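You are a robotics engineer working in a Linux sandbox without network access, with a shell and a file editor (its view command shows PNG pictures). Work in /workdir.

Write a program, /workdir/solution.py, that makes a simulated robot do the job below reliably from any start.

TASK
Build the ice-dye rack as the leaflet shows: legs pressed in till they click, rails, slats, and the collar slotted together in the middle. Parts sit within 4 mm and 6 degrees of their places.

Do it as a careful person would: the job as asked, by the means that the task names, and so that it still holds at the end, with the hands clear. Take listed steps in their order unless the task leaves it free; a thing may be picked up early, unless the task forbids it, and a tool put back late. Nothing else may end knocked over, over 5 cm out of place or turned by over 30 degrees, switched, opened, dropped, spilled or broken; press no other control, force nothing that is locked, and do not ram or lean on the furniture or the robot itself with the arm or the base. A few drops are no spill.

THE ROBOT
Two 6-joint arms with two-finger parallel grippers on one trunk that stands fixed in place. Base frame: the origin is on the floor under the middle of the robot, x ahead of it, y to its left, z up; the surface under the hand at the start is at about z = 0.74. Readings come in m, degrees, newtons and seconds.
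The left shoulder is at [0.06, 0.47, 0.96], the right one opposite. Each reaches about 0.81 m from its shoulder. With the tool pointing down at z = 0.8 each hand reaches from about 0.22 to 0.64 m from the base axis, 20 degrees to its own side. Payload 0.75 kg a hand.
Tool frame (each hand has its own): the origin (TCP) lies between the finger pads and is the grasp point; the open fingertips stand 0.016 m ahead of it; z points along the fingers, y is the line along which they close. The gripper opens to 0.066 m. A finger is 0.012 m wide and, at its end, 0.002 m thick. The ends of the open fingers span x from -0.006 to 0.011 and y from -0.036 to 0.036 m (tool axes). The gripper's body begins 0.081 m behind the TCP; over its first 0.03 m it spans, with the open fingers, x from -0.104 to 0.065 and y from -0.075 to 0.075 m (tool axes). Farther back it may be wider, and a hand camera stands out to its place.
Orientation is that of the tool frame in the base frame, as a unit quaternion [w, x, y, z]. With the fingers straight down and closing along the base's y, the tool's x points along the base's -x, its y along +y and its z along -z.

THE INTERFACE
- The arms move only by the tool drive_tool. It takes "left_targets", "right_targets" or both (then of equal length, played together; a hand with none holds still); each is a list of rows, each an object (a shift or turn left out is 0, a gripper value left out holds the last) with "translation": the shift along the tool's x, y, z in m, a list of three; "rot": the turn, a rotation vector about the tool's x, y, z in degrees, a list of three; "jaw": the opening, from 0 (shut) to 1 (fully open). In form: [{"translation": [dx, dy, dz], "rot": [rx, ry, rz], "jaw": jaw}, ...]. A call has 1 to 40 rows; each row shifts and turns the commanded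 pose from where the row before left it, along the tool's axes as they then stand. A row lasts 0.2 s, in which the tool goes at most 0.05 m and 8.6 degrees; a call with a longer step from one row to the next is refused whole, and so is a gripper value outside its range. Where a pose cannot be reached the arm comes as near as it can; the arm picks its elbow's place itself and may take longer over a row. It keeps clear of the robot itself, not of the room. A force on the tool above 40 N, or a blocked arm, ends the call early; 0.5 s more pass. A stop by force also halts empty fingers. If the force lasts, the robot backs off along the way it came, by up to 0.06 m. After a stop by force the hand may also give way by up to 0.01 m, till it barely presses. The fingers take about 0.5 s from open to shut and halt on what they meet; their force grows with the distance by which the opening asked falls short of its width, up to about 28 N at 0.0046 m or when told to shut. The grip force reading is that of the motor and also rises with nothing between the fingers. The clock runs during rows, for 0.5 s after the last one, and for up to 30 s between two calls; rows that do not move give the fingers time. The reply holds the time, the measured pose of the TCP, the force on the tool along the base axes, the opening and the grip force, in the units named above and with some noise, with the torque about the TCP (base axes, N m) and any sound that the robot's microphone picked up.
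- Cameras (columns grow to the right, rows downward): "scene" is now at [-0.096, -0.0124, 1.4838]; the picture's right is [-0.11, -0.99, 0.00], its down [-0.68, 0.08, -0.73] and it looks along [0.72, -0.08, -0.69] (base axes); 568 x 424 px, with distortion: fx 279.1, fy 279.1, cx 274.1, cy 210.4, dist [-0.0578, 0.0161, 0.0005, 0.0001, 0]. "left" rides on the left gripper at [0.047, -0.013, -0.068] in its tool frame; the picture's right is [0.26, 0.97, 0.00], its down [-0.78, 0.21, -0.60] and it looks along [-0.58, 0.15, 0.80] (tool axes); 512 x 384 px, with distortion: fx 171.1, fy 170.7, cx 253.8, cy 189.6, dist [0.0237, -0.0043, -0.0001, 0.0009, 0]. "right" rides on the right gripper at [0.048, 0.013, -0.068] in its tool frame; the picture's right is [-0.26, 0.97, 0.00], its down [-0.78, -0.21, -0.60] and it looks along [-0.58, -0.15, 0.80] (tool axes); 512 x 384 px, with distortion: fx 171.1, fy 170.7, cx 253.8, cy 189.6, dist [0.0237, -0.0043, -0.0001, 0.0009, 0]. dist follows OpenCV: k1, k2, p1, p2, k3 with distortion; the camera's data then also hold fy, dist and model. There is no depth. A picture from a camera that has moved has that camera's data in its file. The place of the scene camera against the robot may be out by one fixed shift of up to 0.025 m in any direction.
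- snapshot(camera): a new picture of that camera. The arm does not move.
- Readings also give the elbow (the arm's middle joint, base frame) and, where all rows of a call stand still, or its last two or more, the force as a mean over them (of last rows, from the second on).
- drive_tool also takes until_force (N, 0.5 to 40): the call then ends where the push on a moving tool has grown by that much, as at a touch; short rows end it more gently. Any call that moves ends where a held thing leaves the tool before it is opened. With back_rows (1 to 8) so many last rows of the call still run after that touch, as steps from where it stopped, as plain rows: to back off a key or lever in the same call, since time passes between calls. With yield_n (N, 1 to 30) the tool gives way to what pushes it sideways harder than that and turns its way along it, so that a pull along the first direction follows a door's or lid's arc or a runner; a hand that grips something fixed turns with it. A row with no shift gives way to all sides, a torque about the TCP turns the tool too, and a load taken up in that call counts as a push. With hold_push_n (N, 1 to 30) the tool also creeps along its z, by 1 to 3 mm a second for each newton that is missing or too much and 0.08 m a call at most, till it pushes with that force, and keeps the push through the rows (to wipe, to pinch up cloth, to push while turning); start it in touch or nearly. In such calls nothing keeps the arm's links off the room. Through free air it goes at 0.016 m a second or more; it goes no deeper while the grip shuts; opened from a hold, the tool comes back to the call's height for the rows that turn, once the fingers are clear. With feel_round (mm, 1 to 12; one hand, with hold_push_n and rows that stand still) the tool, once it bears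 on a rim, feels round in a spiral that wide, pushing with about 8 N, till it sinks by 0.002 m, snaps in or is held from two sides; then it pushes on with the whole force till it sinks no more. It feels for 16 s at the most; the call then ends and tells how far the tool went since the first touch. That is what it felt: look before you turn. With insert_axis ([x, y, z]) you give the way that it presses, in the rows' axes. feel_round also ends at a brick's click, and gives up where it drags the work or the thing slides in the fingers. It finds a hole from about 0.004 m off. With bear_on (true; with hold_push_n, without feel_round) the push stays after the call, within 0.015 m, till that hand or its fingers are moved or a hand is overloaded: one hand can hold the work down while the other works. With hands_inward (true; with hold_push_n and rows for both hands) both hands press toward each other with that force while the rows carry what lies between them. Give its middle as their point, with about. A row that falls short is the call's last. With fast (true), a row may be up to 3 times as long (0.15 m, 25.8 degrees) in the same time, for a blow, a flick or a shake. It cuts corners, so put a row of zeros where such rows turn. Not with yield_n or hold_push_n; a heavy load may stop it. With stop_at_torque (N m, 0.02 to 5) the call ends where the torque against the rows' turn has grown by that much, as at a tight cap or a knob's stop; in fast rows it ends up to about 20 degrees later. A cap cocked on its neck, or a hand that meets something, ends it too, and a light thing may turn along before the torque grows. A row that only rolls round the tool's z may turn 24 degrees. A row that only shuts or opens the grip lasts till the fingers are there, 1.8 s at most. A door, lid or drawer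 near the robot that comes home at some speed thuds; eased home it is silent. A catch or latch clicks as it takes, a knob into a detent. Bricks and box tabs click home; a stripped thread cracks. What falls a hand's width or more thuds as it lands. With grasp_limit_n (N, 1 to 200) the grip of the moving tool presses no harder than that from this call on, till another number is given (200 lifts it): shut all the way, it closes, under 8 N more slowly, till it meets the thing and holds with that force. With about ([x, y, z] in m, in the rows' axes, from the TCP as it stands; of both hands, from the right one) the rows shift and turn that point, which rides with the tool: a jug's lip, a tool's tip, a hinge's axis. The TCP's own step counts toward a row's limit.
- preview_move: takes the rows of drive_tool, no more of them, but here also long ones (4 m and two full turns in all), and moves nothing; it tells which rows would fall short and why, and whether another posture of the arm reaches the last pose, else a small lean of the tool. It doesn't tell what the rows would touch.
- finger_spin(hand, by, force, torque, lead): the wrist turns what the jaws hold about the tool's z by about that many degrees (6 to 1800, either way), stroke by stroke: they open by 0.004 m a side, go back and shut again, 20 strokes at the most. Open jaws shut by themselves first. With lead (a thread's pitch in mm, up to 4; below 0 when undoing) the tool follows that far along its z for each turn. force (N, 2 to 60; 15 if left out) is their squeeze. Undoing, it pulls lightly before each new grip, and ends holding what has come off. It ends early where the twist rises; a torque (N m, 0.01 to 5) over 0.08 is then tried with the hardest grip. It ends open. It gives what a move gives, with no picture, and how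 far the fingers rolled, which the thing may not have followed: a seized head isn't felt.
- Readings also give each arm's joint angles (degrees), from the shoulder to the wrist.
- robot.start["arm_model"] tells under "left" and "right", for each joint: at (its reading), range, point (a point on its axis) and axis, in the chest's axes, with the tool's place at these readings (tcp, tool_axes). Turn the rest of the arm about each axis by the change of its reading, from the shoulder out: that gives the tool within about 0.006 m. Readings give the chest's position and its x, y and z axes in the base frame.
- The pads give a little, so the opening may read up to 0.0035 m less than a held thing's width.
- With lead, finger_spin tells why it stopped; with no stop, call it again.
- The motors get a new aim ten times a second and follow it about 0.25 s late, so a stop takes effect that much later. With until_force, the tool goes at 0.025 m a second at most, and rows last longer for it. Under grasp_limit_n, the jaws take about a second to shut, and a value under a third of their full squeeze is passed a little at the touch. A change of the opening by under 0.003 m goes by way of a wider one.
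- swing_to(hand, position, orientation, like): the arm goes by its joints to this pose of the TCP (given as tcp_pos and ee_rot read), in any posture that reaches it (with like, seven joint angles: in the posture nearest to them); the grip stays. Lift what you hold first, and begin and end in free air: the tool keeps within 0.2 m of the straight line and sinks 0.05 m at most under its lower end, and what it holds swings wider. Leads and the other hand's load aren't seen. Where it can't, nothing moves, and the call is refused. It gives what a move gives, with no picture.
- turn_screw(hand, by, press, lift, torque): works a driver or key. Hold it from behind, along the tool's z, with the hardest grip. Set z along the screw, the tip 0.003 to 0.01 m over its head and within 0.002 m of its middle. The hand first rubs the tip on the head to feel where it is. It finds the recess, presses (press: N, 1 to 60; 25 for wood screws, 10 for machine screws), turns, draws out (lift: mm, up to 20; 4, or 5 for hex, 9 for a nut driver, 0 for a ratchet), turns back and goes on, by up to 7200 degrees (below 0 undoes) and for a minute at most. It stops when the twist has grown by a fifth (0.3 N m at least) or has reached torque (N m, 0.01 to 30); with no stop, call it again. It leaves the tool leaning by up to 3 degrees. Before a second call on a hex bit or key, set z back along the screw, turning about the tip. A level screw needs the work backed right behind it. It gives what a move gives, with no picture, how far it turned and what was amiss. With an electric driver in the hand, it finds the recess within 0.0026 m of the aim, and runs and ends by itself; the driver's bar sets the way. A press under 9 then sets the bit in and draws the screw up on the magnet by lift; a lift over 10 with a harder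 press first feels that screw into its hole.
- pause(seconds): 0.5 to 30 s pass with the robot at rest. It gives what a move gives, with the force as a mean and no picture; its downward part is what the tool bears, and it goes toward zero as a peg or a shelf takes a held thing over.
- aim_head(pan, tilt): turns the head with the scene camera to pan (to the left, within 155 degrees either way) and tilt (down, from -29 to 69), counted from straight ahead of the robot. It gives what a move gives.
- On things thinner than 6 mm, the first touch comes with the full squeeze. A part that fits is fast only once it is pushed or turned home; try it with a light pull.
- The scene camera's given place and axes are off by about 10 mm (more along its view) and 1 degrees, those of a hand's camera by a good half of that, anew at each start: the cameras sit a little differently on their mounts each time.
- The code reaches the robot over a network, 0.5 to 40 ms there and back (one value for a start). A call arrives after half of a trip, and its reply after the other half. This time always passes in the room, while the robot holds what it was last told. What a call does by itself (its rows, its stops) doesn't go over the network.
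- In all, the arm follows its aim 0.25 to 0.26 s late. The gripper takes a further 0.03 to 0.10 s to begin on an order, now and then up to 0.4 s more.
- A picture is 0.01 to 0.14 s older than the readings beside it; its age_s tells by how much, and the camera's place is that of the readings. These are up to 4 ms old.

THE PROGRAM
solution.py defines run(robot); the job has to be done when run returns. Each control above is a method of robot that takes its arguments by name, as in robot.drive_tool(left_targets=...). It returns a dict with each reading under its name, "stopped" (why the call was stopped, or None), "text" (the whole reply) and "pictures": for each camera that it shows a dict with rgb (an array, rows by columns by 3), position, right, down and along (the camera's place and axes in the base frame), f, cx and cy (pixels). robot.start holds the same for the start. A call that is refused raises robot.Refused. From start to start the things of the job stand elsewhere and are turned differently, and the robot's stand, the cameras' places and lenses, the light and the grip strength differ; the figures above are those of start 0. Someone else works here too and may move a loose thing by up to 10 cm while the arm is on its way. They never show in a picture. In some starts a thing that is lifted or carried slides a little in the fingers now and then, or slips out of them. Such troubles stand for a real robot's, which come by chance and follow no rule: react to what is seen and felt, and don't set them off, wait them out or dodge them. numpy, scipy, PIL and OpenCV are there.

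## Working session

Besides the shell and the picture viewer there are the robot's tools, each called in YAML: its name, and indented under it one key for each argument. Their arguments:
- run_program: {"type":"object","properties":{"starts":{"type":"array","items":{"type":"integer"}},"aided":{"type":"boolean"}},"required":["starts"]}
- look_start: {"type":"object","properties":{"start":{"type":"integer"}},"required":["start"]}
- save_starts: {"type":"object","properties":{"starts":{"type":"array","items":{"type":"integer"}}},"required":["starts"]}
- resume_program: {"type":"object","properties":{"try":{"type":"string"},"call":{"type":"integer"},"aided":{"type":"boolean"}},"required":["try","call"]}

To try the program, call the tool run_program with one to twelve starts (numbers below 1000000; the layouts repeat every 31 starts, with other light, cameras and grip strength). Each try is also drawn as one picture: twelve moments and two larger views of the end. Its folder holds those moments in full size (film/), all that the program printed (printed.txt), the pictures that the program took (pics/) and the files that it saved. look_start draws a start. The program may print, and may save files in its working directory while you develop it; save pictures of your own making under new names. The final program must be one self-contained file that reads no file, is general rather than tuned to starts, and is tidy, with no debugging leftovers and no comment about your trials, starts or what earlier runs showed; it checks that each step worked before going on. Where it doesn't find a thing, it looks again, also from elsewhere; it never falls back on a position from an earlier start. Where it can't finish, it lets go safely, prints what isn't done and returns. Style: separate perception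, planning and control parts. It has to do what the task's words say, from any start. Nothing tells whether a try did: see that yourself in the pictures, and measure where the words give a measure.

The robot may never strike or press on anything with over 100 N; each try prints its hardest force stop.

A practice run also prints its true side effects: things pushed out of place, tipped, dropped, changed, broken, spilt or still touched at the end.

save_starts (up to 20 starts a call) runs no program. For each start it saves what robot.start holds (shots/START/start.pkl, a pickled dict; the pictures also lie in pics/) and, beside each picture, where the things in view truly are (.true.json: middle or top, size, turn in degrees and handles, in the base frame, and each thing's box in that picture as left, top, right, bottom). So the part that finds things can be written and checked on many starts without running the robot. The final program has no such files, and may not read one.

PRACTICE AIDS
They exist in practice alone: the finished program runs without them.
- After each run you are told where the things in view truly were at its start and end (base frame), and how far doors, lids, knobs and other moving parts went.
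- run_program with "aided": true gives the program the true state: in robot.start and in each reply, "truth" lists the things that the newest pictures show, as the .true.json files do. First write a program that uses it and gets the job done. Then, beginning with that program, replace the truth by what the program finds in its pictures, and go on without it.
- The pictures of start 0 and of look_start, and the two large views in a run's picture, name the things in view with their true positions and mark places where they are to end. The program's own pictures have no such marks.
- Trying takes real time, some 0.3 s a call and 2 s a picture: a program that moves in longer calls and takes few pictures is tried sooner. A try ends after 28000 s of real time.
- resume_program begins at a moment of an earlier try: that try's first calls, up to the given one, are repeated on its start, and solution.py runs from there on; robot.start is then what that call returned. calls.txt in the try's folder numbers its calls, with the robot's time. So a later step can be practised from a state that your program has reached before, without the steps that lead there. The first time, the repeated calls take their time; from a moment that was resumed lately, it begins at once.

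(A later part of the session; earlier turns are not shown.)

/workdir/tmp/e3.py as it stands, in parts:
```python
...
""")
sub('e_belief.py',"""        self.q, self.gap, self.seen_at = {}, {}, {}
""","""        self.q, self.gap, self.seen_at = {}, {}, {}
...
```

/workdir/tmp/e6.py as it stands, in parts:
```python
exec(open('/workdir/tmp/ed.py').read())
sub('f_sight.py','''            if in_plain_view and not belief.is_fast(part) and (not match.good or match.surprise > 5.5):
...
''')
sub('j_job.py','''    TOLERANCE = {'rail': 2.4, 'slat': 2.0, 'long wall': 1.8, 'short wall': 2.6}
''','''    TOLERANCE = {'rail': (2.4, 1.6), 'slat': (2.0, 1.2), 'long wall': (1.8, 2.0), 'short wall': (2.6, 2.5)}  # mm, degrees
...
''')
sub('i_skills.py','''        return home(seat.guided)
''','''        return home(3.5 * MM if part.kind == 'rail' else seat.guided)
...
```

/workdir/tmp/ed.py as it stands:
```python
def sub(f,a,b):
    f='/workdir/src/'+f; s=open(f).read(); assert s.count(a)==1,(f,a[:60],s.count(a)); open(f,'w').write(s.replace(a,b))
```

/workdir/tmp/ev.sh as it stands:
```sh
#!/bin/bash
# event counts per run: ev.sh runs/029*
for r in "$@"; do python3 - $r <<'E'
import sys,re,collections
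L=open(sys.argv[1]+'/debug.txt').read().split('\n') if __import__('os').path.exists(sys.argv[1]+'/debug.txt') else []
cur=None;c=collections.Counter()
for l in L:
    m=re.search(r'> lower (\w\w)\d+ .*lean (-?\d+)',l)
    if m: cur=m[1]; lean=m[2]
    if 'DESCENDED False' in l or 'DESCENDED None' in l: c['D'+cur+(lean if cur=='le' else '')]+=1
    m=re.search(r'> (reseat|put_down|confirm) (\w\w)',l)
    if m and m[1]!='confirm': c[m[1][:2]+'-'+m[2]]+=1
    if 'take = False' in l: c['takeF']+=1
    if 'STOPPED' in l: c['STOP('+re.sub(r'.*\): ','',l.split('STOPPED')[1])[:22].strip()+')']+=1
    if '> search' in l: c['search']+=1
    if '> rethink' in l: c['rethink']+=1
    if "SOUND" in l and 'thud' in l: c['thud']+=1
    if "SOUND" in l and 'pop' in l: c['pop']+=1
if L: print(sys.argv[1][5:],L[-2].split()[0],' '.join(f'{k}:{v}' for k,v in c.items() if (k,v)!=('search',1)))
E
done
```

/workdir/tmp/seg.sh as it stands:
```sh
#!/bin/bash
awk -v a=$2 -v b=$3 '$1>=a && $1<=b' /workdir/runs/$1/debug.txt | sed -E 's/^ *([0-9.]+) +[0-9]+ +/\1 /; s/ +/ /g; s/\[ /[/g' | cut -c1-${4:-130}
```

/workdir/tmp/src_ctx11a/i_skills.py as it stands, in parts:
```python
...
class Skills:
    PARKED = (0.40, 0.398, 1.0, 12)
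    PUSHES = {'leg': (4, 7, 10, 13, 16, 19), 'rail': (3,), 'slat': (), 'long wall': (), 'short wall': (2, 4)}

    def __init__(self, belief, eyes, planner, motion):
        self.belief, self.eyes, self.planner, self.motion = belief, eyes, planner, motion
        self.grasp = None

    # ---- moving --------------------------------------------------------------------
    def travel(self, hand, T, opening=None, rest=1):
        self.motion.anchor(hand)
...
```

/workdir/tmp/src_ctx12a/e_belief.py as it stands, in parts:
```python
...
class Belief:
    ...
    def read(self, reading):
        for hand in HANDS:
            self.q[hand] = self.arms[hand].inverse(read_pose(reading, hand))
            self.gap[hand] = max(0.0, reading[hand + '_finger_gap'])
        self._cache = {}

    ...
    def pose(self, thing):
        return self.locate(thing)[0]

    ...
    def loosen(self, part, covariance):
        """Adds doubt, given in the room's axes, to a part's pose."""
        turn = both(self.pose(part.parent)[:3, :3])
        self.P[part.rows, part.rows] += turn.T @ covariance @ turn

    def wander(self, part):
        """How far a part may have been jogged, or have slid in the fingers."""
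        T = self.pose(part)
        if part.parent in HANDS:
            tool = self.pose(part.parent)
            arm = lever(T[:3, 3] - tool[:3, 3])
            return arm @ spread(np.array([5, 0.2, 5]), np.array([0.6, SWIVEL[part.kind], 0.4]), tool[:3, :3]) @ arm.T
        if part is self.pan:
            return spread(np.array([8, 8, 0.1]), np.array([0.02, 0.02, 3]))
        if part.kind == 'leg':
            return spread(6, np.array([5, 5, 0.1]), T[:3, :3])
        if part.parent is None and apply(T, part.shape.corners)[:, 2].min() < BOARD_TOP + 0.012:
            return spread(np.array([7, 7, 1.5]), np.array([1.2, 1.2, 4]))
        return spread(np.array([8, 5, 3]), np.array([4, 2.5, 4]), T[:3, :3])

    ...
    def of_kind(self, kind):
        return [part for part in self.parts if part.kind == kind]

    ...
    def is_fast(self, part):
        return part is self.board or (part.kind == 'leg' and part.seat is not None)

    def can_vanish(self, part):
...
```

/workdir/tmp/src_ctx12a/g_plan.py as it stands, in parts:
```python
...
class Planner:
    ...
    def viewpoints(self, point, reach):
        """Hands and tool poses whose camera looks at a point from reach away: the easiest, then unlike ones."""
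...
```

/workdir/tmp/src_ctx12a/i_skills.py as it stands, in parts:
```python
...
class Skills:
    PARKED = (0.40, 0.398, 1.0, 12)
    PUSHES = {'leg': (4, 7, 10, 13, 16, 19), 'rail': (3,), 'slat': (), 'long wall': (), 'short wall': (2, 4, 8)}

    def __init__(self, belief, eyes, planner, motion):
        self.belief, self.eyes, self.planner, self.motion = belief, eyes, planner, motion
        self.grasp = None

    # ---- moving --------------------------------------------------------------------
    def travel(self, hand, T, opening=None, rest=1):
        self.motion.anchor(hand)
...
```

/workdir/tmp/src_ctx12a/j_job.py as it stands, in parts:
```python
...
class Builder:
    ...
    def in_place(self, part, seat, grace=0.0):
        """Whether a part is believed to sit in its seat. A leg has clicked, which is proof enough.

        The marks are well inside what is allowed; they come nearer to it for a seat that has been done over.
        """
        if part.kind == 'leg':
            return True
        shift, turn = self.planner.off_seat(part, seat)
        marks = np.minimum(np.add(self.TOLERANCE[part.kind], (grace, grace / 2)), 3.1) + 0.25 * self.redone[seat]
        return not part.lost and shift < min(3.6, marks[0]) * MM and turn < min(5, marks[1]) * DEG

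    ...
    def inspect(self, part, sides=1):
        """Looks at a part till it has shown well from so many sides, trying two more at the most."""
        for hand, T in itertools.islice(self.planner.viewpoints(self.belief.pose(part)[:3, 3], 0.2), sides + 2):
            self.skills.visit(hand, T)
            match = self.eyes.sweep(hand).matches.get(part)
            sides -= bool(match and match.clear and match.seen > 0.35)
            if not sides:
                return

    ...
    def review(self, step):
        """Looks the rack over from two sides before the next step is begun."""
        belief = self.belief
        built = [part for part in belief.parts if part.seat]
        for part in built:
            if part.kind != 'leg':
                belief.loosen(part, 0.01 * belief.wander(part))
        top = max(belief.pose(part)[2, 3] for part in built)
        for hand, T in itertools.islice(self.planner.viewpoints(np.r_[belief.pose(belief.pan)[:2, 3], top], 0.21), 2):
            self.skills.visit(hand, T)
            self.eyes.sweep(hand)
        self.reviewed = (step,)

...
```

```bash
cd /workdir && cat > tmp/e1.py <<'E'
exec(open('/workdir/tmp/ed.py').read())
sub('i_skills.py',"'short wall': (2, 4, 8)}","'short wall': (2, 4)}")
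sub('e_belief.py','''        return part is self.board or (part.kind == 'leg' and part.seat is not None)
''','''        """Whether a part stays where it is: the board, a leg that has clicked, a rail that the slats lie in."""
        if part.kind == 'rail' and part.seat:
            return sum(bool(slat.seat) and not slat.lost for slat in self.of_kind('slat')) > 2
        return part is self.board or (part.kind == 'leg' and part.seat is not None)
''')
sub('j_job.py','''        """Whether a part is believed to sit in its seat. A leg has clicked, which is proof enough.
''','''        """Whether a part is believed to sit in its seat.
''')
sub('j_job.py','''        if part.kind == 'leg':
            return True
        shift, turn''','''        if self.belief.is_fast(part):
            return True
        shift, turn''')
sub('j_job.py','''            if part.kind != 'leg':
                belief.loosen(part, 0.01 * belief.wander(part))''','''            if not belief.is_fast(part):
                belief.loosen(part, 0.01 * belief.wander(part))''')
sub('j_job.py','''        for hand, T in itertools.islice(self.planner.viewpoints(self.belief.pose(part)[:3, 3], 0.2), sides + 2):
''','''        point = self.belief.pose(part)[:3, 3]
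        views = (view for reach in (0.2, 0.25) for view in self.planner.viewpoints(point, reach))
        for hand, T in itertools.islice(views, sides + 2):
''')
E
python3 tmp/e1.py && grep -n "is_fast\|\.lost" src/*.py | grep -v z_debug | wc -l; grep -n "def viewpoints" -A3 src/g_plan.py; ./mk.sh src/z_debug.py; timeout 900 python3 tmp/mock.py 0.07 2 11 2>&1 | tail -5
```

```text
43
484:    def viewpoints(self, point, reach):
485-        """Hands and tool poses whose camera looks at a point from reach away: the easiest, then unlike ones."""
486-        options = []
487-        for hand, turn, pitch in itertools.product(HANDS, (0, -60, 60), (-15, 0, 15, 30)):
2 The rack is built.
   sim 630 s, cpu 19 s
11 The rack is built.
   sim 651 s, cpu 22 s
```

run_program:
  starts: [713,715,718,724,725,728,730,734,736,737]
  aided: true

```text
start 713: the program ran to its end; ended at 698 s after 628 calls; force stops 0; side effects: none; picture: runs/035_start713/film.png
truly, at the start (base frame, m): drip pan middle [0.485, -0.026, 0.761], turned 173.0 degrees; notched rail middle [0.367, 0.29, 0.76], turned -90.0 degrees; notched rail middle [0.422, 0.29, 0.76], turned -90.0 degrees; rack slat middle [0.569, 0.39, 0.761], turned -89.0 degrees; rack slat middle [0.306, 0.323, 0.746], turned 0.0 degrees; rack slat middle [0.607, 0.301, 0.761], turned -98.0 degrees; rack slat middle [0.557, 0.25, 0.761], turned -90.0 degrees; rack slat middle [0.557, 0.205, 0.761], turned -90.0 degrees; long collar wall middle [0.349, -0.276, 0.769], turned -110.0 degrees; short collar wall middle [0.569, -0.274, 0.769], turned 177.0 degrees; long collar wall middle [0.54, -0.422, 0.767], turned 99.0 degrees; short collar wall middle [0.708, -0.292, 0.749], turned -76.0 degrees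; rack leg middle [0.619, 0.166, 0.781], turned 78.0 degrees; rack leg middle [0.412, -0.318, 0.781], turned 144.0 degrees; rack leg middle [0.561, 0.151, 0.781], turned -79.0 degrees; rack leg middle [0.309, -0.143, 0.772], turned 95.0 degrees
truly, at the end (base frame, m): drip pan middle [0.486, -0.026, 0.761], turned 173.0 degrees; notched rail middle [0.478, -0.093, 0.821], turned 173.0 degrees; notched rail middle [0.494, 0.041, 0.821], turned -7.0 degrees; rack slat middle [0.486, -0.024, 0.83], turned 173.0 degrees; rack slat middle [0.522, -0.029, 0.83], turned 173.0 degrees; rack slat middle [0.45, -0.022, 0.83], turned 173.0 degrees; rack slat middle [0.414, -0.017, 0.83], turned 173.0 degrees; rack slat middle [0.558, -0.033, 0.83], turned 173.0 degrees; long collar wall middle [0.48, -0.07, 0.856], turned -8.0 degrees; short collar wall middle [0.421, -0.015, 0.856], turned -97.0 degrees; long collar wall middle [0.492, 0.021, 0.856], turned -8.0 degrees; short collar wall middle [0.551, -0.033, 0.856], turned -97.0 degrees; rack leg middle [0.374, -0.08, 0.791], turned 168.0 degrees; rack leg middle [0.391, 0.055, 0.791], turned -102.0 degrees; rack leg middle [0.582, -0.106, 0.791], turned 33.0 degrees; bandana middle [0.686, -0.46, 0.765], its own corners [[0.665, -0.48, 0.741], [0.592, -0.407, 0.747], [0.672, -0.509, 0.765], [0.808, -0.466, 0.741]], 17% lying open
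The rack is built.

start 715: the program ran to its end; ended at 719 s after 678 calls; force stops 0; side effects: none; picture: runs/035_start715/film.png
truly, at the start (base frame, m): drip pan middle [0.469, 0.048, 0.761], turned 179.0 degrees; notched rail middle [0.36, 0.32, 0.76], turned -85.0 degrees; notched rail middle [0.422, 0.34, 0.76], turned -90.0 degrees; rack slat middle [0.439, 0.49, 0.746], turned -86.0 degrees; rack slat middle [0.585, 0.413, 0.759], turned 120.0 degrees; rack slat middle [0.319, 0.303, 0.746], turned -179.0 degrees; rack slat middle [0.571, 0.321, 0.761], turned -81.0 degrees; rack slat middle [0.557, 0.255, 0.761], turned -90.0 degrees; long collar wall middle [0.357, -0.296, 0.769], turned 109.0 degrees; short collar wall middle [0.533, -0.392, 0.765], turned 77.0 degrees; long collar wall middle [0.387, -0.164, 0.769], turned 15.0 degrees; short collar wall middle [0.567, -0.3, 0.769], turned -180.0 degrees; rack leg middle [0.409, -0.102, 0.781], turned 159.0 degrees; rack leg middle [0.664, -0.068, 0.781], turned 9.0 degrees; rack leg middle [0.709, -0.245, 0.749], turned 87.0 degrees; rack leg middle [0.567, -0.198, 0.781], turned 167.0 degrees
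truly, at the end (base frame, m): drip pan middle [0.47, 0.048, 0.761], turned 179.0 degrees; notched rail middle [0.469, -0.021, 0.821], turned 178.0 degrees; notched rail middle [0.473, 0.116, 0.821], turned -1.0 degrees; rack slat middle [0.435, 0.049, 0.83], turned -2.0 degrees; rack slat middle [0.543, 0.045, 0.83], turned -1.0 degrees; rack slat middle [0.471, 0.047, 0.83], turned -2.0 degrees; rack slat middle [0.399, 0.05, 0.83], turned 178.0 degrees; rack slat middle [0.507, 0.046, 0.83], turned 178.0 degrees; long collar wall middle [0.472, 0.093, 0.856], turned -2.0 degrees; short collar wall middle [0.405, 0.05, 0.856], turned 89.0 degrees; long collar wall middle [0.47, 0.002, 0.856], turned 178.0 degrees; short collar wall middle [0.537, 0.045, 0.856], turned -91.0 degrees; rack leg middle [0.363, -0.017, 0.791], turned 172.0 degrees; rack leg middle [0.573, -0.023, 0.791], turned 52.0 degrees; rack leg middle [0.367, 0.119, 0.791], turned -119.0 degrees; bandana middle [0.686, -0.41, 0.765], its own corners [[0.665, -0.43, 0.741], [0.592, -0.357, 0.747], [0.672, -0.459, 0.765], [0.808, -0.416, 0.741]], 17% lying open
The rack is built.

start 718: the program ran to its end; ended at 679 s after 634 calls; force stops 0; side effects: none; picture: runs/035_start718/film.png
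truly, at the start (base frame, m): drip pan middle [0.464, -0.046, 0.761], turned -101.0 degrees; notched rail middle [0.302, 0.307, 0.76], turned -76.0 degrees; notched rail middle [0.372, 0.24, 0.76], turned -90.0 degrees; rack slat middle [0.44, 0.416, 0.752], turned 158.0 degrees; rack slat middle [0.507, 0.29, 0.761], turned -90.0 degrees; rack slat middle [0.507, 0.245, 0.761], turned -90.0 degrees; rack slat middle [0.507, 0.2, 0.761], turned -90.0 degrees; rack slat middle [0.507, 0.155, 0.761], turned -90.0 degrees; long collar wall middle [0.317, -0.092, 0.769], turned 93.0 degrees; short collar wall middle [0.312, -0.323, 0.769], turned 68.0 degrees; long collar wall middle [0.388, -0.361, 0.769], turned 79.0 degrees; short collar wall middle [0.498, -0.39, 0.769], turned -117.0 degrees; rack leg middle [0.616, -0.137, 0.781], turned -48.0 degrees; rack leg middle [0.281, -0.055, 0.781], turned -91.0 degrees; rack leg middle [0.658, -0.344, 0.749], turned 91.0 degrees; rack leg middle [0.454, -0.262, 0.781], turned 19.0 degrees
truly, at the end (base frame, m): drip pan middle [0.408, -0.05, 0.761], turned -102.0 degrees; notched rail middle [0.342, -0.037, 0.821], turned 78.0 degrees; notched rail middle [0.475, -0.064, 0.821], turned -102.0 degrees; rack slat middle [0.395, -0.121, 0.83], turned 79.0 degrees; rack slat middle [0.425, 0.02, 0.83], turned -101.0 degrees; rack slat middle [0.408, -0.05, 0.83], turned -101.0 degrees; rack slat middle [0.415, -0.015, 0.83], turned -101.0 degrees; rack slat middle [0.403, -0.086, 0.83], turned -101.0 degrees; long collar wall middle [0.454, -0.06, 0.856], turned -101.0 degrees; short collar wall middle [0.422, 0.014, 0.856], turned 168.0 degrees; long collar wall middle [0.364, -0.041, 0.856], turned 79.0 degrees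; short collar wall middle [0.396, -0.115, 0.856], turned 168.0 degrees; rack leg middle [0.496, 0.039, 0.791], turned -45.0 degrees; rack leg middle [0.363, 0.066, 0.791], turned -113.0 degrees; rack leg middle [0.454, -0.167, 0.791], turned 150.0 degrees; rack leg middle [0.32, -0.14, 0.791], turned 67.0 degrees
The rack is built.

start 724: the program ran to its end; ended at 714 s after 664 calls; force stops 0; side effects: none; picture: runs/035_start724/film.png
truly, at the start (base frame, m): drip pan middle [0.477, -0.035, 0.761], turned -90.0 degrees; notched rail middle [0.317, 0.24, 0.76], turned -90.0 degrees; notched rail middle [0.372, 0.24, 0.76], turned -90.0 degrees; rack slat middle [0.507, 0.335, 0.761], turned -90.0 degrees; rack slat middle [0.507, 0.29, 0.761], turned -90.0 degrees; rack slat middle [0.609, 0.26, 0.757], turned 91.0 degrees; rack slat middle [0.507, 0.2, 0.761], turned -90.0 degrees; rack slat middle [0.285, 0.217, 0.755], turned 179.0 degrees; long collar wall middle [0.288, -0.299, 0.769], turned -99.0 degrees; short collar wall middle [0.657, -0.34, 0.745], turned -97.0 degrees; long collar wall middle [0.392, -0.31, 0.769], turned -90.0 degrees; short collar wall middle [0.517, -0.4, 0.769], turned 180.0 degrees; rack leg middle [0.618, -0.13, 0.781], turned -104.0 degrees; rack leg middle [0.544, -0.369, 0.781], turned -88.0 degrees; rack leg middle [0.326, -0.067, 0.781], turned 68.0 degrees; rack leg middle [0.514, -0.311, 0.781], turned 1.0 degrees
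truly, at the end (base frame, m): drip pan middle [0.38, -0.042, 0.761], turned -92.0 degrees; notched rail middle [0.312, -0.041, 0.821], turned 88.0 degrees; notched rail middle [0.448, -0.043, 0.821], turned -92.0 degrees; rack slat middle [0.38, -0.042, 0.83], turned 89.0 degrees; rack slat middle [0.38, -0.006, 0.83], turned -91.0 degrees; rack slat middle [0.383, 0.03, 0.83], turned 89.0 degrees; rack slat middle [0.378, -0.114, 0.83], turned 89.0 degrees; rack slat middle [0.379, -0.078, 0.83], turned 89.0 degrees; long collar wall middle [0.334, -0.041, 0.856], turned -92.0 degrees; short collar wall middle [0.378, -0.108, 0.856], turned 178.0 degrees; long collar wall middle [0.426, -0.044, 0.856], turned -92.0 degrees; short collar wall middle [0.381, 0.024, 0.856], turned -2.0 degrees; rack leg middle [0.451, 0.061, 0.791], turned -76.0 degrees; rack leg middle [0.309, -0.145, 0.791], turned -120.0 degrees; rack leg middle [0.445, -0.149, 0.791], turned -9.0 degrees; rack leg middle [0.315, 0.065, 0.791], turned 29.0 degrees
The rack is built.

start 725: the program ran to its end; ended at 646 s after 611 calls; force stops 0; side effects: none; picture: runs/035_start725/film.png
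truly, at the start (base frame, m): drip pan middle [0.527, -0.035, 0.761], turned -90.0 degrees; notched rail middle [0.367, 0.24, 0.76], turned -90.0 degrees; notched rail middle [0.425, 0.387, 0.759], turned 89.0 degrees; rack slat middle [0.557, 0.335, 0.761], turned -90.0 degrees; rack slat middle [0.557, 0.29, 0.761], turned -90.0 degrees; rack slat middle [0.557, 0.245, 0.761], turned -90.0 degrees; rack slat middle [0.557, 0.2, 0.761], turned -90.0 degrees; rack slat middle [0.557, 0.155, 0.761], turned -90.0 degrees; long collar wall middle [0.347, -0.363, 0.769], turned -98.0 degrees; short collar wall middle [0.383, -0.106, 0.769], turned 72.0 degrees; long collar wall middle [0.447, -0.28, 0.769], turned 99.0 degrees; short collar wall middle [0.466, -0.492, 0.76], turned 20.0 degrees; rack leg middle [0.567, -0.208, 0.781], turned 90.0 degrees; rack leg middle [0.498, -0.273, 0.781], turned 101.0 degrees; rack leg middle [0.643, -0.281, 0.781], turned -55.0 degrees; rack leg middle [0.666, -0.19, 0.781], turned 77.0 degrees
truly, at the end (base frame, m): drip pan middle [0.432, -0.036, 0.761], turned -91.0 degrees; notched rail middle [0.364, -0.036, 0.821], turned 89.0 degrees; notched rail middle [0.5, -0.038, 0.821], turned -91.0 degrees; rack slat middle [0.432, -0.001, 0.83], turned -91.0 degrees; rack slat middle [0.433, -0.037, 0.83], turned -91.0 degrees; rack slat middle [0.432, 0.035, 0.83], turned -91.0 degrees; rack slat middle [0.431, -0.073, 0.83], turned -90.0 degrees; rack slat middle [0.431, -0.109, 0.83], turned 89.0 degrees; long collar wall middle [0.385, -0.035, 0.856], turned -91.0 degrees; short collar wall middle [0.431, -0.102, 0.856], turned -1.0 degrees; long collar wall middle [0.477, -0.037, 0.856], turned 89.0 degrees; short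 collar wall middle [0.432, 0.03, 0.856], turned 179.0 degrees; rack leg middle [0.365, 0.07, 0.791], turned 119.0 degrees; rack leg middle [0.362, -0.14, 0.791], turned 130.0 degrees; rack leg middle [0.501, 0.068, 0.791], turned 48.0 degrees; rack leg middle [0.498, -0.142, 0.791], turned 47.0 degrees
The rack is built.

start 728: the program ran to its end; ended at 747 s after 688 calls; force stops 0; side effects: none; picture: runs/035_start728/film.png
truly, at the start (base frame, m): drip pan middle [0.528, -0.085, 0.761], turned -90.0 degrees; notched rail middle [0.367, 0.19, 0.76], turned -90.0 degrees; notched rail middle [0.422, 0.19, 0.76], turned -90.0 degrees; rack slat middle [0.557, 0.285, 0.761], turned -90.0 degrees; rack slat middle [0.557, 0.252, 0.761], turned -91.0 degrees; rack slat middle [0.557, 0.195, 0.761], turned -90.0 degrees; rack slat middle [0.67, 0.148, 0.756], turned -88.0 degrees; rack slat middle [0.33, 0.134, 0.755], turned 180.0 degrees; long collar wall middle [0.401, -0.414, 0.769], turned -90.0 degrees; short collar wall middle [0.568, -0.39, 0.769], turned -180.0 degrees; long collar wall middle [0.436, -0.463, 0.769], turned -83.0 degrees; short collar wall middle [0.661, -0.323, 0.769], turned -84.0 degrees; rack leg middle [0.311, -0.396, 0.772], turned -87.0 degrees; rack leg middle [0.504, -0.491, 0.781], turned 41.0 degrees; rack leg middle [0.365, -0.207, 0.781], turned 12.0 degrees; rack leg middle [0.489, -0.35, 0.781], turned -128.0 degrees
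truly, at the end (base frame, m): drip pan middle [0.434, -0.101, 0.761], turned -90.0 degrees; notched rail middle [0.366, -0.1, 0.821], turned 90.0 degrees; notched rail middle [0.503, -0.101, 0.821], turned -90.0 degrees; rack slat middle [0.435, -0.028, 0.83], turned -90.0 degrees; rack slat middle [0.434, -0.065, 0.83], turned -90.0 degrees; rack slat middle [0.437, -0.1, 0.83], turned 90.0 degrees; rack slat middle [0.433, -0.137, 0.83], turned 90.0 degrees; rack slat middle [0.435, -0.172, 0.83], turned 90.0 degrees; long collar wall middle [0.387, -0.1, 0.856], turned -90.0 degrees; short collar wall middle [0.435, -0.034, 0.856], turned 179.0 degrees; long collar wall middle [0.48, -0.101, 0.856], turned -91.0 degrees; short collar wall middle [0.433, -0.167, 0.856], turned 180.0 degrees; rack leg middle [0.366, -0.206, 0.791], turned -73.0 degrees; rack leg middle [0.503, 0.003, 0.791], turned 156.0 degrees; rack leg middle [0.502, -0.207, 0.791], turned -64.0 degrees; rack leg middle [0.367, 0.004, 0.791], turned -41.0 degrees
The rack is built.

start 730: the program ran to its end; ended at 794 s after 566 calls; force stops 0; side effects: none; picture: runs/035_start730/film.png
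truly, at the start (base frame, m): drip pan middle [0.527, 0.015, 0.761], turned -90.0 degrees; notched rail middle [0.315, 0.287, 0.751], turned -88.0 degrees; notched rail middle [0.362, 0.157, 0.76], turned -90.0 degrees; rack slat middle [0.557, 0.385, 0.761], turned -90.0 degrees; rack slat middle [0.557, 0.34, 0.761], turned -90.0 degrees; rack slat middle [0.64, 0.312, 0.759], turned -88.0 degrees; rack slat middle [0.388, 0.406, 0.755], turned 2.0 degrees; rack slat middle [0.557, 0.205, 0.761], turned -90.0 degrees; long collar wall middle [0.344, -0.28, 0.769], turned -111.0 degrees; short collar wall middle [0.587, -0.287, 0.769], turned 172.0 degrees; long collar wall middle [0.402, -0.169, 0.769], turned 91.0 degrees; short collar wall middle [0.64, -0.371, 0.769], turned 12.0 degrees; rack leg middle [0.366, -0.091, 0.781], turned 15.0 degrees; rack leg middle [0.404, -0.348, 0.781], turned -6.0 degrees; rack leg middle [0.412, -0.393, 0.781], turned 159.0 degrees; rack leg middle [0.474, -0.35, 0.781], turned 46.0 degrees
truly, at the end (base frame, m): drip pan middle [0.433, 0.011, 0.761], turned -91.0 degrees; notched rail middle [0.365, 0.012, 0.821], turned 90.0 degrees; notched rail middle [0.502, 0.034, 0.805], turned 89.0 degrees; rack slat middle [0.557, 0.385, 0.761], turned -90.0 degrees; rack slat middle [0.557, 0.34, 0.761], turned -90.0 degrees; rack slat middle [0.64, 0.312, 0.759], turned -88.0 degrees; rack slat middle [0.388, 0.406, 0.755], turned 2.0 degrees; rack slat middle [0.557, 0.205, 0.761], turned -90.0 degrees; long collar wall middle [0.344, -0.28, 0.769], turned -111.0 degrees; short collar wall middle [0.587, -0.287, 0.769], turned 172.0 degrees; long collar wall middle [0.444, -0.232, 0.769], turned 121.0 degrees; short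 collar wall middle [0.64, -0.371, 0.769], turned 13.0 degrees; rack leg middle [0.367, 0.117, 0.791], turned -63.0 degrees; rack leg middle [0.5, -0.094, 0.791], turned -53.0 degrees; rack leg middle [0.503, 0.116, 0.791], turned 68.0 degrees; rack leg middle [0.364, -0.093, 0.791], turned 76.0 degrees
Not done: 1 x rail, 5 x slat, 2 x long wall, 2 x short wall

start 734: the program ran to its end; ended at 666 s after 603 calls; force stops 0; side effects: none; picture: runs/035_start734/film.png
truly, at the start (base frame, m): drip pan middle [0.441, -0.161, 0.761], turned -5.0 degrees; notched rail middle [0.367, 0.14, 0.76], turned -90.0 degrees; notched rail middle [0.436, 0.202, 0.76], turned -89.0 degrees; rack slat middle [0.554, 0.254, 0.759], turned -79.0 degrees; rack slat middle [0.557, 0.19, 0.761], turned -90.0 degrees; rack slat middle [0.557, 0.145, 0.761], turned -90.0 degrees; rack slat middle [0.532, 0.007, 0.755], turned -75.0 degrees; rack slat middle [0.557, 0.055, 0.761], turned -90.0 degrees; long collar wall middle [0.378, -0.429, 0.769], turned -87.0 degrees; short collar wall middle [0.567, -0.44, 0.769], turned -180.0 degrees; long collar wall middle [0.411, -0.445, 0.769], turned -88.0 degrees; short collar wall middle [0.5, -0.533, 0.769], turned -109.0 degrees; rack leg middle [0.339, -0.488, 0.781], turned 11.0 degrees; rack leg middle [0.645, -0.161, 0.781], turned 149.0 degrees; rack leg middle [0.664, -0.247, 0.781], turned -139.0 degrees; rack leg middle [0.67, -0.43, 0.781], turned -35.0 degrees
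truly, at the end (base frame, m): drip pan middle [0.438, -0.161, 0.761], turned -5.0 degrees; notched rail middle [0.432, -0.229, 0.821], turned 175.0 degrees; notched rail middle [0.444, -0.093, 0.821], turned -5.0 degrees; rack slat middle [0.402, -0.158, 0.83], turned 175.0 degrees; rack slat middle [0.509, -0.168, 0.83], turned 175.0 degrees; rack slat middle [0.474, -0.164, 0.83], turned 175.0 degrees; rack slat middle [0.437, -0.161, 0.83], turned -5.0 degrees; rack slat middle [0.366, -0.154, 0.83], turned 175.0 degrees; long collar wall middle [0.442, -0.115, 0.856], turned 175.0 degrees; short collar wall middle [0.372, -0.155, 0.856], turned -95.0 degrees; long collar wall middle [0.433, -0.207, 0.856], turned 175.0 degrees; short collar wall middle [0.503, -0.167, 0.856], turned -95.0 degrees; rack leg middle [0.34, -0.084, 0.791], turned 66.0 degrees; rack leg middle [0.549, -0.102, 0.791], turned 174.0 degrees; rack leg middle [0.328, -0.219, 0.791], turned 65.0 degrees; tie-dyed t-shirt middle [0.677, 0.397, 0.772], its own corners (two of the hem, then the upper outer ends) [[0.673, 0.476, 0.741], [0.681, 0.404, 0.741], [0.579, 0.348, 0.741], [0.754, 0.452, 0.741]], the middle of its top edge [0.654, 0.313, 0.745], 21% lying open
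The rack is built.

start 736: the program ran to its end; ended at 593 s after 563 calls; force stops 0; side effects: none; picture: runs/035_start736/film.png
truly, at the start (base frame, m): drip pan middle [0.45, 0.066, 0.761], turned -89.0 degrees; notched rail middle [0.268, 0.425, 0.751], turned 90.0 degrees; notched rail middle [0.284, 0.144, 0.76], turned 95.0 degrees; rack slat middle [0.508, 0.435, 0.761], turned -90.0 degrees; rack slat middle [0.508, 0.39, 0.761], turned -90.0 degrees; rack slat middle [0.341, 0.374, 0.755], turned -7.0 degrees; rack slat middle [0.527, 0.287, 0.761], turned -90.0 degrees; rack slat middle [0.508, 0.255, 0.761], turned -90.0 degrees; long collar wall middle [0.327, -0.21, 0.769], turned -90.0 degrees; short collar wall middle [0.517, -0.24, 0.769], turned 180.0 degrees; long collar wall middle [0.398, -0.28, 0.769], turned -81.0 degrees; short collar wall middle [0.562, -0.288, 0.769], turned 8.0 degrees; rack leg middle [0.615, 0.112, 0.781], turned -166.0 degrees; rack leg middle [0.279, -0.227, 0.781], turned 85.0 degrees; rack leg middle [0.587, -0.072, 0.781], turned -153.0 degrees; rack leg middle [0.294, -0.055, 0.781], turned -74.0 degrees
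truly, at the end (base frame, m): drip pan middle [0.449, 0.066, 0.761], turned -89.0 degrees; notched rail middle [0.382, 0.065, 0.821], turned -89.0 degrees; notched rail middle [0.517, 0.068, 0.821], turned -89.0 degrees; rack slat middle [0.448, 0.139, 0.83], turned -89.0 degrees; rack slat middle [0.451, 0.03, 0.83], turned 91.0 degrees; rack slat middle [0.451, -0.006, 0.83], turned -89.0 degrees; rack slat middle [0.451, 0.067, 0.83], turned -89.0 degrees; rack slat middle [0.449, 0.102, 0.83], turned -89.0 degrees; long collar wall middle [0.405, 0.066, 0.856], turned 91.0 degrees; short collar wall middle [0.45, 0.132, 0.856], turned 1.0 degrees; long collar wall middle [0.497, 0.067, 0.856], turned -89.0 degrees; short collar wall middle [0.452, 0.001, 0.856], turned 1.0 degrees; rack leg middle [0.515, 0.173, 0.791], turned -136.0 degrees; rack leg middle [0.383, -0.04, 0.791], turned 99.0 degrees; rack leg middle [0.519, -0.037, 0.791], turned -122.0 degrees; rack leg middle [0.379, 0.17, 0.791], turned -88.0 degrees
The rack is built.

start 737: the program ran to its end; ended at 726 s after 673 calls; force stops 0; side effects: none; picture: runs/035_start737/film.png
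truly, at the start (base frame, m): drip pan middle [0.477, -0.035, 0.761], turned -90.0 degrees; notched rail middle [0.296, 0.201, 0.76], turned 108.0 degrees; notched rail middle [0.372, 0.24, 0.76], turned -90.0 degrees; rack slat middle [0.508, 0.298, 0.761], turned 75.0 degrees; rack slat middle [0.574, 0.369, 0.755], turned -88.0 degrees; rack slat middle [0.507, 0.245, 0.761], turned -90.0 degrees; rack slat middle [0.507, 0.2, 0.761], turned -90.0 degrees; rack slat middle [0.507, 0.155, 0.761], turned -90.0 degrees; long collar wall middle [0.297, -0.194, 0.769], turned 97.0 degrees; short collar wall middle [0.609, -0.315, 0.769], turned 7.0 degrees; long collar wall middle [0.355, -0.391, 0.769], turned -91.0 degrees; short collar wall middle [0.404, -0.2, 0.769], turned 7.0 degrees; rack leg middle [0.607, -0.118, 0.781], turned 79.0 degrees; rack leg middle [0.415, -0.403, 0.781], turned -129.0 degrees; rack leg middle [0.304, -0.383, 0.781], turned -88.0 degrees; rack leg middle [0.598, -0.259, 0.781], turned -116.0 degrees
truly, at the end (base frame, m): drip pan middle [0.382, -0.037, 0.761], turned -91.0 degrees; notched rail middle [0.45, -0.038, 0.821], turned -91.0 degrees; notched rail middle [0.314, -0.036, 0.821], turned -91.0 degrees; rack slat middle [0.382, -0.073, 0.83], turned -91.0 degrees; rack slat middle [0.384, 0.035, 0.83], turned -91.0 degrees; rack slat middle [0.385, -0.001, 0.83], turned 90.0 degrees; rack slat middle [0.382, -0.037, 0.83], turned -90.0 degrees; rack slat middle [0.383, -0.109, 0.83], turned 90.0 degrees; long collar wall middle [0.336, -0.036, 0.856], turned 89.0 degrees; short collar wall middle [0.384, 0.03, 0.856], turned -1.0 degrees; long collar wall middle [0.428, -0.038, 0.856], turned 89.0 degrees; short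 collar wall middle [0.381, -0.103, 0.856], turned 179.0 degrees; rack leg middle [0.452, 0.067, 0.791], turned 109.0 degrees; rack leg middle [0.449, -0.143, 0.791], turned -100.0 degrees; rack leg middle [0.313, -0.141, 0.791], turned -59.0 degrees; rack leg middle [0.316, 0.069, 0.791], turned -71.0 degrees
The rack is built.
```

```bash
cd /workdir && cp -r src tmp/src_ctx13a; bash tmp/ev.sh runs/035*; python3 tmp/fe.py runs/035* 2>&1 | cut -c1-200; grep -vE "steer|ANCHOR|grip" runs/035_start730/debug.txt | awk '$1>170' | sed -E 's/^ *([0-9.]+) +[0-9]+ +/\1 /; s/ +/ /g; s/\[ /[/g' | cut -c1-190 | head -120
```

```text
035_start713 697.7 re-lo:1
035_start715 719.0 takeF:1 re-lo:1
035_start718 678.9 takeF:1
035_start724 712.8 
035_start725 646.1 
035_start728 746.8 Dle-15:1 re-sl:1
035_start730 793.0 search:16 takeF:8 re-ra:1 Dra:3 pu-ra:1 rethink:4
035_start734 665.9 search:2 takeF:1
035_start736 592.8 
035_start737 726.2 re-sl:1
Traceback (most recent call last):
  File "/workdir/tmp/fe.py", line 9, in <module>
    t=pickle.load(open(f'/workdir/runs/{run}/looks/{n:03d}.pkl','rb'))[5]
                  ~~~~^^^^^^^^^^^^^^^^^^^^^^^^^^^^^^^^^^^^^^^^^^^^^^^
FileNotFoundError: [Errno 2] No such file or directory: '/workdir/runs/runs/035_start713/looks/000.pkl'
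170.7 look 30 right le19:0.79/1.0 d[-0.2 0.3 0. ] [-0.1 0. -0. ] le17:0.85/0.7 lo4:0.96/0.4 lo5:0.92/0.7
175.4 < take = True
177.0 > deliver le19 seat(leg 105 -68)
177.0 > lower le19 r[site [-5.2 0. 9.7] lean 45 open 40 c2.1] seat(leg 105 -68) [0. 0. -0. -0. -0. 0.]
182.4 look 31 right pa1:0.82/0.0 d[1.2 -0.4 0.5] [0. 0.1 0.1] le19:0.72/0.4 d[0.3 0. -0.7] [-0.3 0.3 -0.1] sl12:0.99/1.0 ra2:0.91/0.9 ra3:0.76/0.7 sl13:0.96/0.5
183.8 look 32 right pa1:0.76/0.0 d[0.7 -0. -0.1] [0. 0.1 -0.1] sl12:0.99/1.0 ra2:0.89/1.0 ra3:0.69/0.7 sl13:0.93/0.2
193.2 SOUND 'snap'
193.2 bear 4 moved [-0. -0.1 -1.2] F [-6.5 -7.6 11.1]
193.2 DESCENDED True h -0.7 beside 0.7 ['snap']
193.2 < lower = True
193.2 > release le19 r[site [-5.2 0. 9.7] lean 45 open 40 c2.1] seat(leg 105 -68)
197.6 look 33 right pa1:0.89/0.2 d[-0.3 -0.5 -0.1] [-0.2 -0.1 0.2] le19:0.57/0.8 bad d[-0.4 0.1 0.1] [-0.1 -0.1 0.1] sl12:0.99/1.0 ra2:0.90/0.8 ra3:0.79/0.6 sl13:0.95/0.5
197.6 < release = 
197.6 ACCEPT? le19 [0. -0. -0.] 0.0 mm 0.0 deg
197.6 < move = True
197.6 > move plan c0.0 le18 r[site [2. 0. 11.] lean 0 open 40 c0.0] -> r[site [2. 0. 11.] lean 0 open 40 c0.0] seat(leg -105 68)
197.6 > take le18 r[site [2. 0. 11.] lean 0 open 40 c0.0]
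203.4 look 34 right le18:0.77/1.0 d[0.8 -0.4 0.7] [0.1 0.2 0. ] pa1:0.86/0.0 d[0.5 -0.8 1.3] [0. 0.1 0. ] le17:0.84/0.6 lo4:0.95/0.7 sh8:0.81/0.8 sh7:0.48/1.0 bad
205.1 look 35 right le18:0.72/1.0 d[-0. 0.1 -0.4] [0. -0. -0.] lo4:0.96/0.4 le17:0.78/0.3 sh8:0.55/0.5 bad sh7:0.52/0.9 bad
209.9 < take = True
211.4 > deliver le18 seat(leg -105 68)
211.4 > lower le18 r[site [-1.8 -1.8 10.5] lean -0 open 40 c0.0] seat(leg -105 68) [-0. -0. -0. 0. 0. 0.]
214.9 look 36 right pa1:0.88/0.4 d[0.2 0.1 -0.1] [0. 0.1 -0.2] le18:0.72/0.5 d[-0.3 -0.1 -0.9] [0.1 -0.2 -0. ] lo4:0.91/0.7 lo5:0.88/0.3
216.1 look 37 right pa1:0.85/0.4 d[0. -0.2 0. ] [0. -0. 0.] lo4:0.90/0.6 d[0.2 -0. 0.1] [0. -0. 0.1] lo5:0.87/0.3
225.1 SOUND 'snap'
225.1 DESCENDED True h 0.0 beside 0.4 ['snap']
225.1 < lower = True
225.1 > release le18 r[site [-1.8 -1.8 10.5] lean -0 open 40 c0.0] seat(leg -105 68)
229.4 look 38 right pa1:0.78/0.5 d[0.2 -0.4 -0.4] [0. -0.1 0.1] le18:0.77/0.8 d[0.3 -0.1 -0.3] [-0.1 0. 0.1] lo4:0.89/0.7 lo5:0.88/0.3 le19:0.91/0.8
229.4 < release = 
229.4 ACCEPT? le18 [0. -0. -0.] 0.0 mm 0.1 deg
229.4 < move = True
229.4 > move plan c0.1 le17 r[site [0.7 0. 13. ] lean -15 open 40 c0.0] -> r[site [0.7 0. 13. ] lean -15 open 40 c0.0] seat(leg -105 -68)
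229.4 > take le17 r[site [0.7 0. 13. ] lean -15 open 40 c0.0]
232.4 look 39 right le17:0.87/1.0 d[0.6 -0.6 0.3] [-0. 0. 0.] pa1:0.63/0.9 d[0.8 -0.7 0.7] [0. 0.1 -0. ] lo5:0.90/0.9 lo4:0.86/0.9 sh8:0.60/0.8 bad le18:0.91/0.8 sh7:0.61/0.3 bad
234.0 look 40 right le17:0.86/1.0 d[-0.2 -0.1 -0.2] [-0.1 -0.1 0. ] pa1:0.60/0.8 d[-0.1 -0.1 -0.4] [-0.1 -0. 0. ] lo5:0.89/0.6 lo4:0.92/0.6 sh8:0.73/0.4 le18:0.87/0.8
238.6 < take = True
240.1 > deliver le17 seat(leg -105 -68)
240.1 > lower le17 r[site [0.9 -1.6 12.7] lean -15 open 40 c0.0] seat(leg -105 -68) [-0. -0. 0. 0. -0. 0.]
242.9 look 41 right pa1:0.92/0.3 d[0.1 0.8 -0.2] [-0. -0. -0.] le17:0.83/0.6 d[-1. -0.1 0.3] [0.2 -0.1 -0. ]
244.1 look 42 right pa1:0.81/0.2 d[0.2 0.2 -0.2] [-0.1 -0. 0. ]
254.0 SOUND 'snap'
254.0 bear 4 moved [-0.3 -0.1 -1. ] F [1.2 1.2 8.9]
254.0 DESCENDED True h -0.7 beside 0.7 ['snap']
254.0 < lower = True
254.0 > release le17 r[site [0.9 -1.6 12.7] lean -15 open 40 c0.0] seat(leg -105 -68)
258.7 look 43 right pa1:0.73/0.2 d[0.3 0.1 -0.1] [-0.1 0. -0.1] le17:0.80/0.8 d[-0. -0. 0.] [-0. 0. -0.1]
258.7 < release = 
258.7 ACCEPT? le17 [-0. -0. -0.] 0.0 mm 0.0 deg
258.7 < move = True
258.7 > review 3
265.1 look 44 left bo0:0.58/0.3 d[-0.3 0.1 0.1] [0.1 0.1 -0. ] pa1:0.84/0.6 d[-0.1 -0.1 -0.1] [0.1 0.1 -0.1] ra2:0.82/0.4 sl12:0.98/1.0 le17:0.84/0.8 le19:0.82/0.2 le20:0.73/0.7
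271.3 look 45 right bo0:0.70/0.3 d[-0.3 -0.5 0.1] [0.1 -0.1 0.1] pa1:0.83/0.7 d[-0.3 -0.2 0.1] [0.1 -0.1 0.1] lo4:0.96/0.5 sl12:0.94/1.0 le17:0.89/0.4 le18:0.75/0.7 le19:0.81/0.8
271.3 > move plan c0.4 ra2 l[site [27.7 0. 8.9] lean 30 open 40 c0.0] -> l[site [27.7 0. 8.9] lean 30 open 40 c0.1] seat(rail 0 -68)
274.7 > take ra2 l[site [27.7 0. 8.9] lean 30 open 40 c0.0]
278.3 look 46 left ra2:0.81/1.0 d[-0.1 0.4 -0.3] [-0.1 -0. -0. ] pa1:0.77/0.3 d[0.1 0.3 -0.5] [-0.1 -0. -0. ] sl11:0.99/1.0 sl14:0.98/0.6 sl12:0.92/0.2 le20:0.29/0.4 bad le19:0.52/0.3 bad
279.8 look 47 left ra2:0.78/0.8 d[6.2 -10.6 3.6] [0.3 0. 0.1] pa1:0.30/0.1 bad d[-0.4 -1. 0. ] [0. -0. 0.1] sl14:0.97/0.4 sl11:0.99/0.9 sl12:0.92/0.1 sl10:0.99/0.9
281.4 < take = False
281.4 < move = True
281.4 > move plan c0.6 ra2 l[site [-42.3 0. 10.9] lean -30 open 40 c0.1] -> l[site [-42.3 0. 10.9] lean -30 open 40 c0.0] seat(rail 0 -68)
281.4 > take ra2 l[site [-42.3 0. 10.9] lean -30 open 40 c0.1]
287.4 look 48 left ra2:0.58/0.8 LOST d[2.4 0.2 0.4] [-0.1 0.2 -0. ] sl11:0.98/0.8 sl14:0.97/1.0
287.4 < take = False
287.4 < move = True
287.4 > search
291.5 look 49 left bo0:0.54/0.3 d[0.5 1.2 0.2] [-0.2 0. -0.1] ra2:0.76/0.6 ra3:0.80/1.0 sl10:0.97/0.8 sl11:0.97/1.0 sl12:0.97/1.0 sl13:0.96/1.0 sl14:0.98/1.0
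291.5 < search = True
291.5 > review 3
294.9 look 50 left bo0:0.52/0.3 d[-0.2 0.4 0.1] [0. 0. -0.] pa1:0.84/0.6 d[-0. 0.3 -0. ] [0. 0. -0.] ra2:0.45/0.3 bad sl12:0.98/1.0 le17:0.85/0.8 le19:0.82/0.2 le20:0.72/0.7
301.1 look 51 right bo0:0.69/0.2 d[0. -0.2 0. ] [0. 0. 0.] pa1:0.86/0.7 d[0.1 -0.2 0. ] [0. 0. 0.] lo4:0.96/0.5 sl12:0.93/1.0 le17:0.88/0.4 le18:0.73/0.7 le19:0.81/0.8
301.1 > move plan c0.8 ra2 l[site [59.6 0. 9. ] lean 15 open 40 c0.0] -> l[site [59.6 0. 9. ] lean 15 open 40 c0.3] seat(rail 0 -68)
304.5 > take ra2 l[site [59.6 0. 9. ] lean 15 open 40 c0.0]
307.8 look 52 left ra2:0.75/0.7 d[0.3 0.5 -0.3] [-0.2 0. -0. ] pa1:0.54/0.7 d[0.2 0.4 -0.2] [-0.1 0. -0. ] sl12:0.97/0.4 sl11:0.99/0.8 sl14:0.96/0.3 le20:0.87/0.8
309.4 look 53 left ra2:0.76/0.6 d[0.4 0.3 0.8] [-0.3 -0.3 0.3] pa1:0.71/0.3 d[0.1 -0.6 0.4] [-0.1 0. 0.1] sl14:0.95/0.2 sl12:0.96/0.3 sl11:0.98/0.5 ra3:0.69/0.3 le20:0.50/0.6 bad
314.1 < take = True
315.7 > deliver ra2 seat(rail 0 -68)
315.7 > lower ra2 l[site [-60.5 0. 7.3] lean 15 open 40 c0.3] seat(rail 0 -68) [0. 0. 0. -0. 0. 0.]
323.1 look 54 left pa1:0.82/0.3 d[1.4 0.2 0.1] [-0.1 0.2 -0.1] ra2:0.60/0.5 bad d[-0.8 -0.3 -0.5] [0.1 0.5 -0.2]
324.3 look 55 left pa1:0.96/0.3 d[0. 0.1 0.2] [-0. -0.1 -0. ] sl12:0.39/0.1 bad
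333.8 DESCENDED True h -2.7 beside 2.8 []
333.8 < lower = True
333.8 > release ra2 l[site [-60.5 0. 7.3] lean 15 open 40 c0.3] seat(rail 0 -68)
338.1 look 56 left pa1:0.90/0.4 d[0. -0.5 0. ] [-0. 0. 0.1] ra2:0.40/0.7 LOST d[0.1 -0.5 0.1] [-0. 0. 0.1] le19:0.02/0.8 bad sl12:0.86/0.6 le18:0.80/0.1
338.1 < release = 
338.1 ACCEPT? ra2 [-0. 0.2 -0.2] 0.3 mm 0.1 deg
338.1 > confirm ra2 seat(rail 0 -68) 0.4
338.1 > inspect ra2 2
345.5 look 57 right bo0:0.58/0.2 d[-0.2 -0.1 0. ] [0. -0. 0.] pa1:0.77/0.5 d[-0. 0.1 0. ] [0. -0. -0.] ra2:0.14/0.9 LOST ra3:0.84/0.8 sl12:0.61/0.6 le17:0.91/0.7 le19:0.53/0.8 bad le20:0.85/
351.8 look 58 left bo0:0.69/0.2 d[0.4 0.3 -0.3] [-0.1 0. -0. ] pa1:0.74/0.5 d[0.3 0.4 -0.3] [-0.1 0. -0.1] ra2:0.10/0.9 LOST sl12:0.98/1.0 le17:0.89/0.8 le18:0.85/0.7 le19:0.54/0.7 bad
354.7 look 59 left bo0:0.72/0.3 d[1.4 -0.6 0.4] [0. 0.1 0.1] pa1:0.61/0.8 d[1.7 -0.6 0.4] [0. 0.1 0.1] ra2:0.35/1.0 LOST le17:0.91/0.8 le18:0.84/0.4 le19:0.28/0.7 bad le20:0.53/0.7 bad
361.6 look 60 right bo0:0.81/0.3 d[0.3 0.1 0.2] [-0.1 0.1 -0.1] pa1:0.79/0.8 d[0.5 -0.2 0.1] [-0.1 0.1 -0.1] ra2:0.37/1.0 LOST sl12:0.89/0.8 le17:0.69/0.7 le18:0.43/0.8 bad le19:0.07/0.8 bad
361.6 > reseat ra2 seat(rail 0 -68)
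361.6 < move = True
361.6 > search
368.6 look 61 left bo0:0.76/0.2 d[-0.2 -0.6 -0.3] [0.1 -0. -0.1] pa1:0.75/0.8 d[-0.3 -0.7 -0.3] [0.1 -0. -0.1] sl11:0.98/0.8 sl12:0.96/1.0 le17:0.72/0.7 le18:0.80/0.2 le19:0.41/0.7 bad le20:
372.7 look 62 scene bo0:0.83/0.8 pa1:0.62/0.9 ra3:0.81/1.0 lo4:0.93/1.0 lo5:0.90/1.0 sh7:0.83/1.0 sh8:0.85/1.0 sl10:0.95/1.0 sl11:0.95/1.0 sl12:0.95/1.0 sl13:0.94/1.0 sl14:0.97/1.0 le17:0.84
372.7 < search = True
372.7 > review 3
376.5 look 63 left bo0:0.41/0.3 d[-0.4 -0.2 -0.2] [0. -0.1 0. ] pa1:0.76/0.6 d[-0.4 -0.2 -0.2] [0. -0.1 0. ] ra2:0.45/0.3 bad sl12:0.87/1.0 le17:0.85/0.8 le19:0.77/0.2 le20:0.71/0.7
383.4 look 64 right bo0:0.73/0.2 d[0. 0.3 -0.3] [-0. -0.1 0.1] pa1:0.76/0.7 d[-0. 0.5 -0.3] [-0. -0.1 0.1] ra2:0.44/0.5 LOST lo4:0.96/0.5 sl12:0.75/1.0 le17:0.88/0.4 le18:0.73/0.7 le19:0.50/
383.4 > search
389.4 look 65 left bo0:0.79/0.2 d[0.6 0.3 0.1] [-0. 0. -0.1] pa1:0.77/0.5 d[0.5 0.2 0.1] [-0. 0. -0.1] ra2:0.31/0.4 LOST sl11:0.95/0.3 sl12:0.98/0.9 sl13:0.98/1.0 le18:0.79/0.3 le19:0.28/0.7
393.5 look 66 scene bo0:0.83/0.8 pa1:0.60/0.9 ra2:0.75/0.6 ra3:0.80/1.0 lo4:0.93/1.0 lo5:0.91/1.0 sh7:0.86/1.0 sh8:0.85/1.0 sl10:0.95/1.0 sl11:0.95/1.0 sl12:0.95/1.0 sl13:0.94/1.0 sl14:0.97/
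393.5 < search = True
393.5 > move plan c1.7 ra3 l[site [-24.3 0. 10.9] lean -30 open 40 c1.3] -> l[site [-24.3 0. 10.9] lean -30 open 40 c0.1] seat(rail 0 -68)
393.5 > take ra3 l[site [-24.3 0. 10.9] lean -30 open 40 c1.3]
397.7 look 67 left ra3:0.84/0.7 d[1.4 -0.4 -0.3] [-0. 0.1 0.1] sl14:0.93/0.4 sl11:0.97/0.3
399.1 look 68 left ra3:0.79/0.7 d[0.4 0.1 -0.3] [-0. -0.1 -0. ] sl11:0.91/0.1
403.7 < take = False
403.7 < move = True
403.7 > move plan c1.7 ra3 l[site [27.7 0. 8.9] lean 30 open 40 c1.3] -> l[site [27.7 0. 8.9] lean 30 open 40 c0.1] seat(rail 0 -68)
403.7 > take ra3 l[site [27.7 0. 8.9] lean 30 open 40 c1.3]
407.2 look 69 left ra3:0.81/1.0 d[1.5 0.1 -0.8] [-0.5 0.1 -0.2] sl14:0.96/0.3
408.7 look 70 left ra3:0.80/0.8 d[-0.4 0.4 -0.2] [0. 0.1 0. ]
412.8 < take = True
414.5 > deliver ra3 seat(rail 0 -68)
414.5 > lower ra3 l[site [28.4 0. 12.6] lean 30 open 40 c0.1] seat(rail 0 -68) [0. 0. -0. -0. 0. -0.]
418.1 look 71 left pa1:0.81/0.5 d[0.8 -0.4 -0. ] [-0. 0.1 -0. ] ra3:0.65/0.7 d[-0.2 -0.3 -0.1] [0.5 0.3 -0.1] ra2:0.17/0.3 bad le17:0.50/0.2 bad le18:0.85/0.8
420.1 look 72 left pa1:0.82/0.5 d[-0.6 0.3 0.2] [-0.1 -0.1 0. ] ra2:0.16/0.3 bad le17:0.26/0.2 bad le18:0.88/0.8
423.3 bear 3 moved [0.4 0.3 -2.1] F [-5.2 1.9 8.4]
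```

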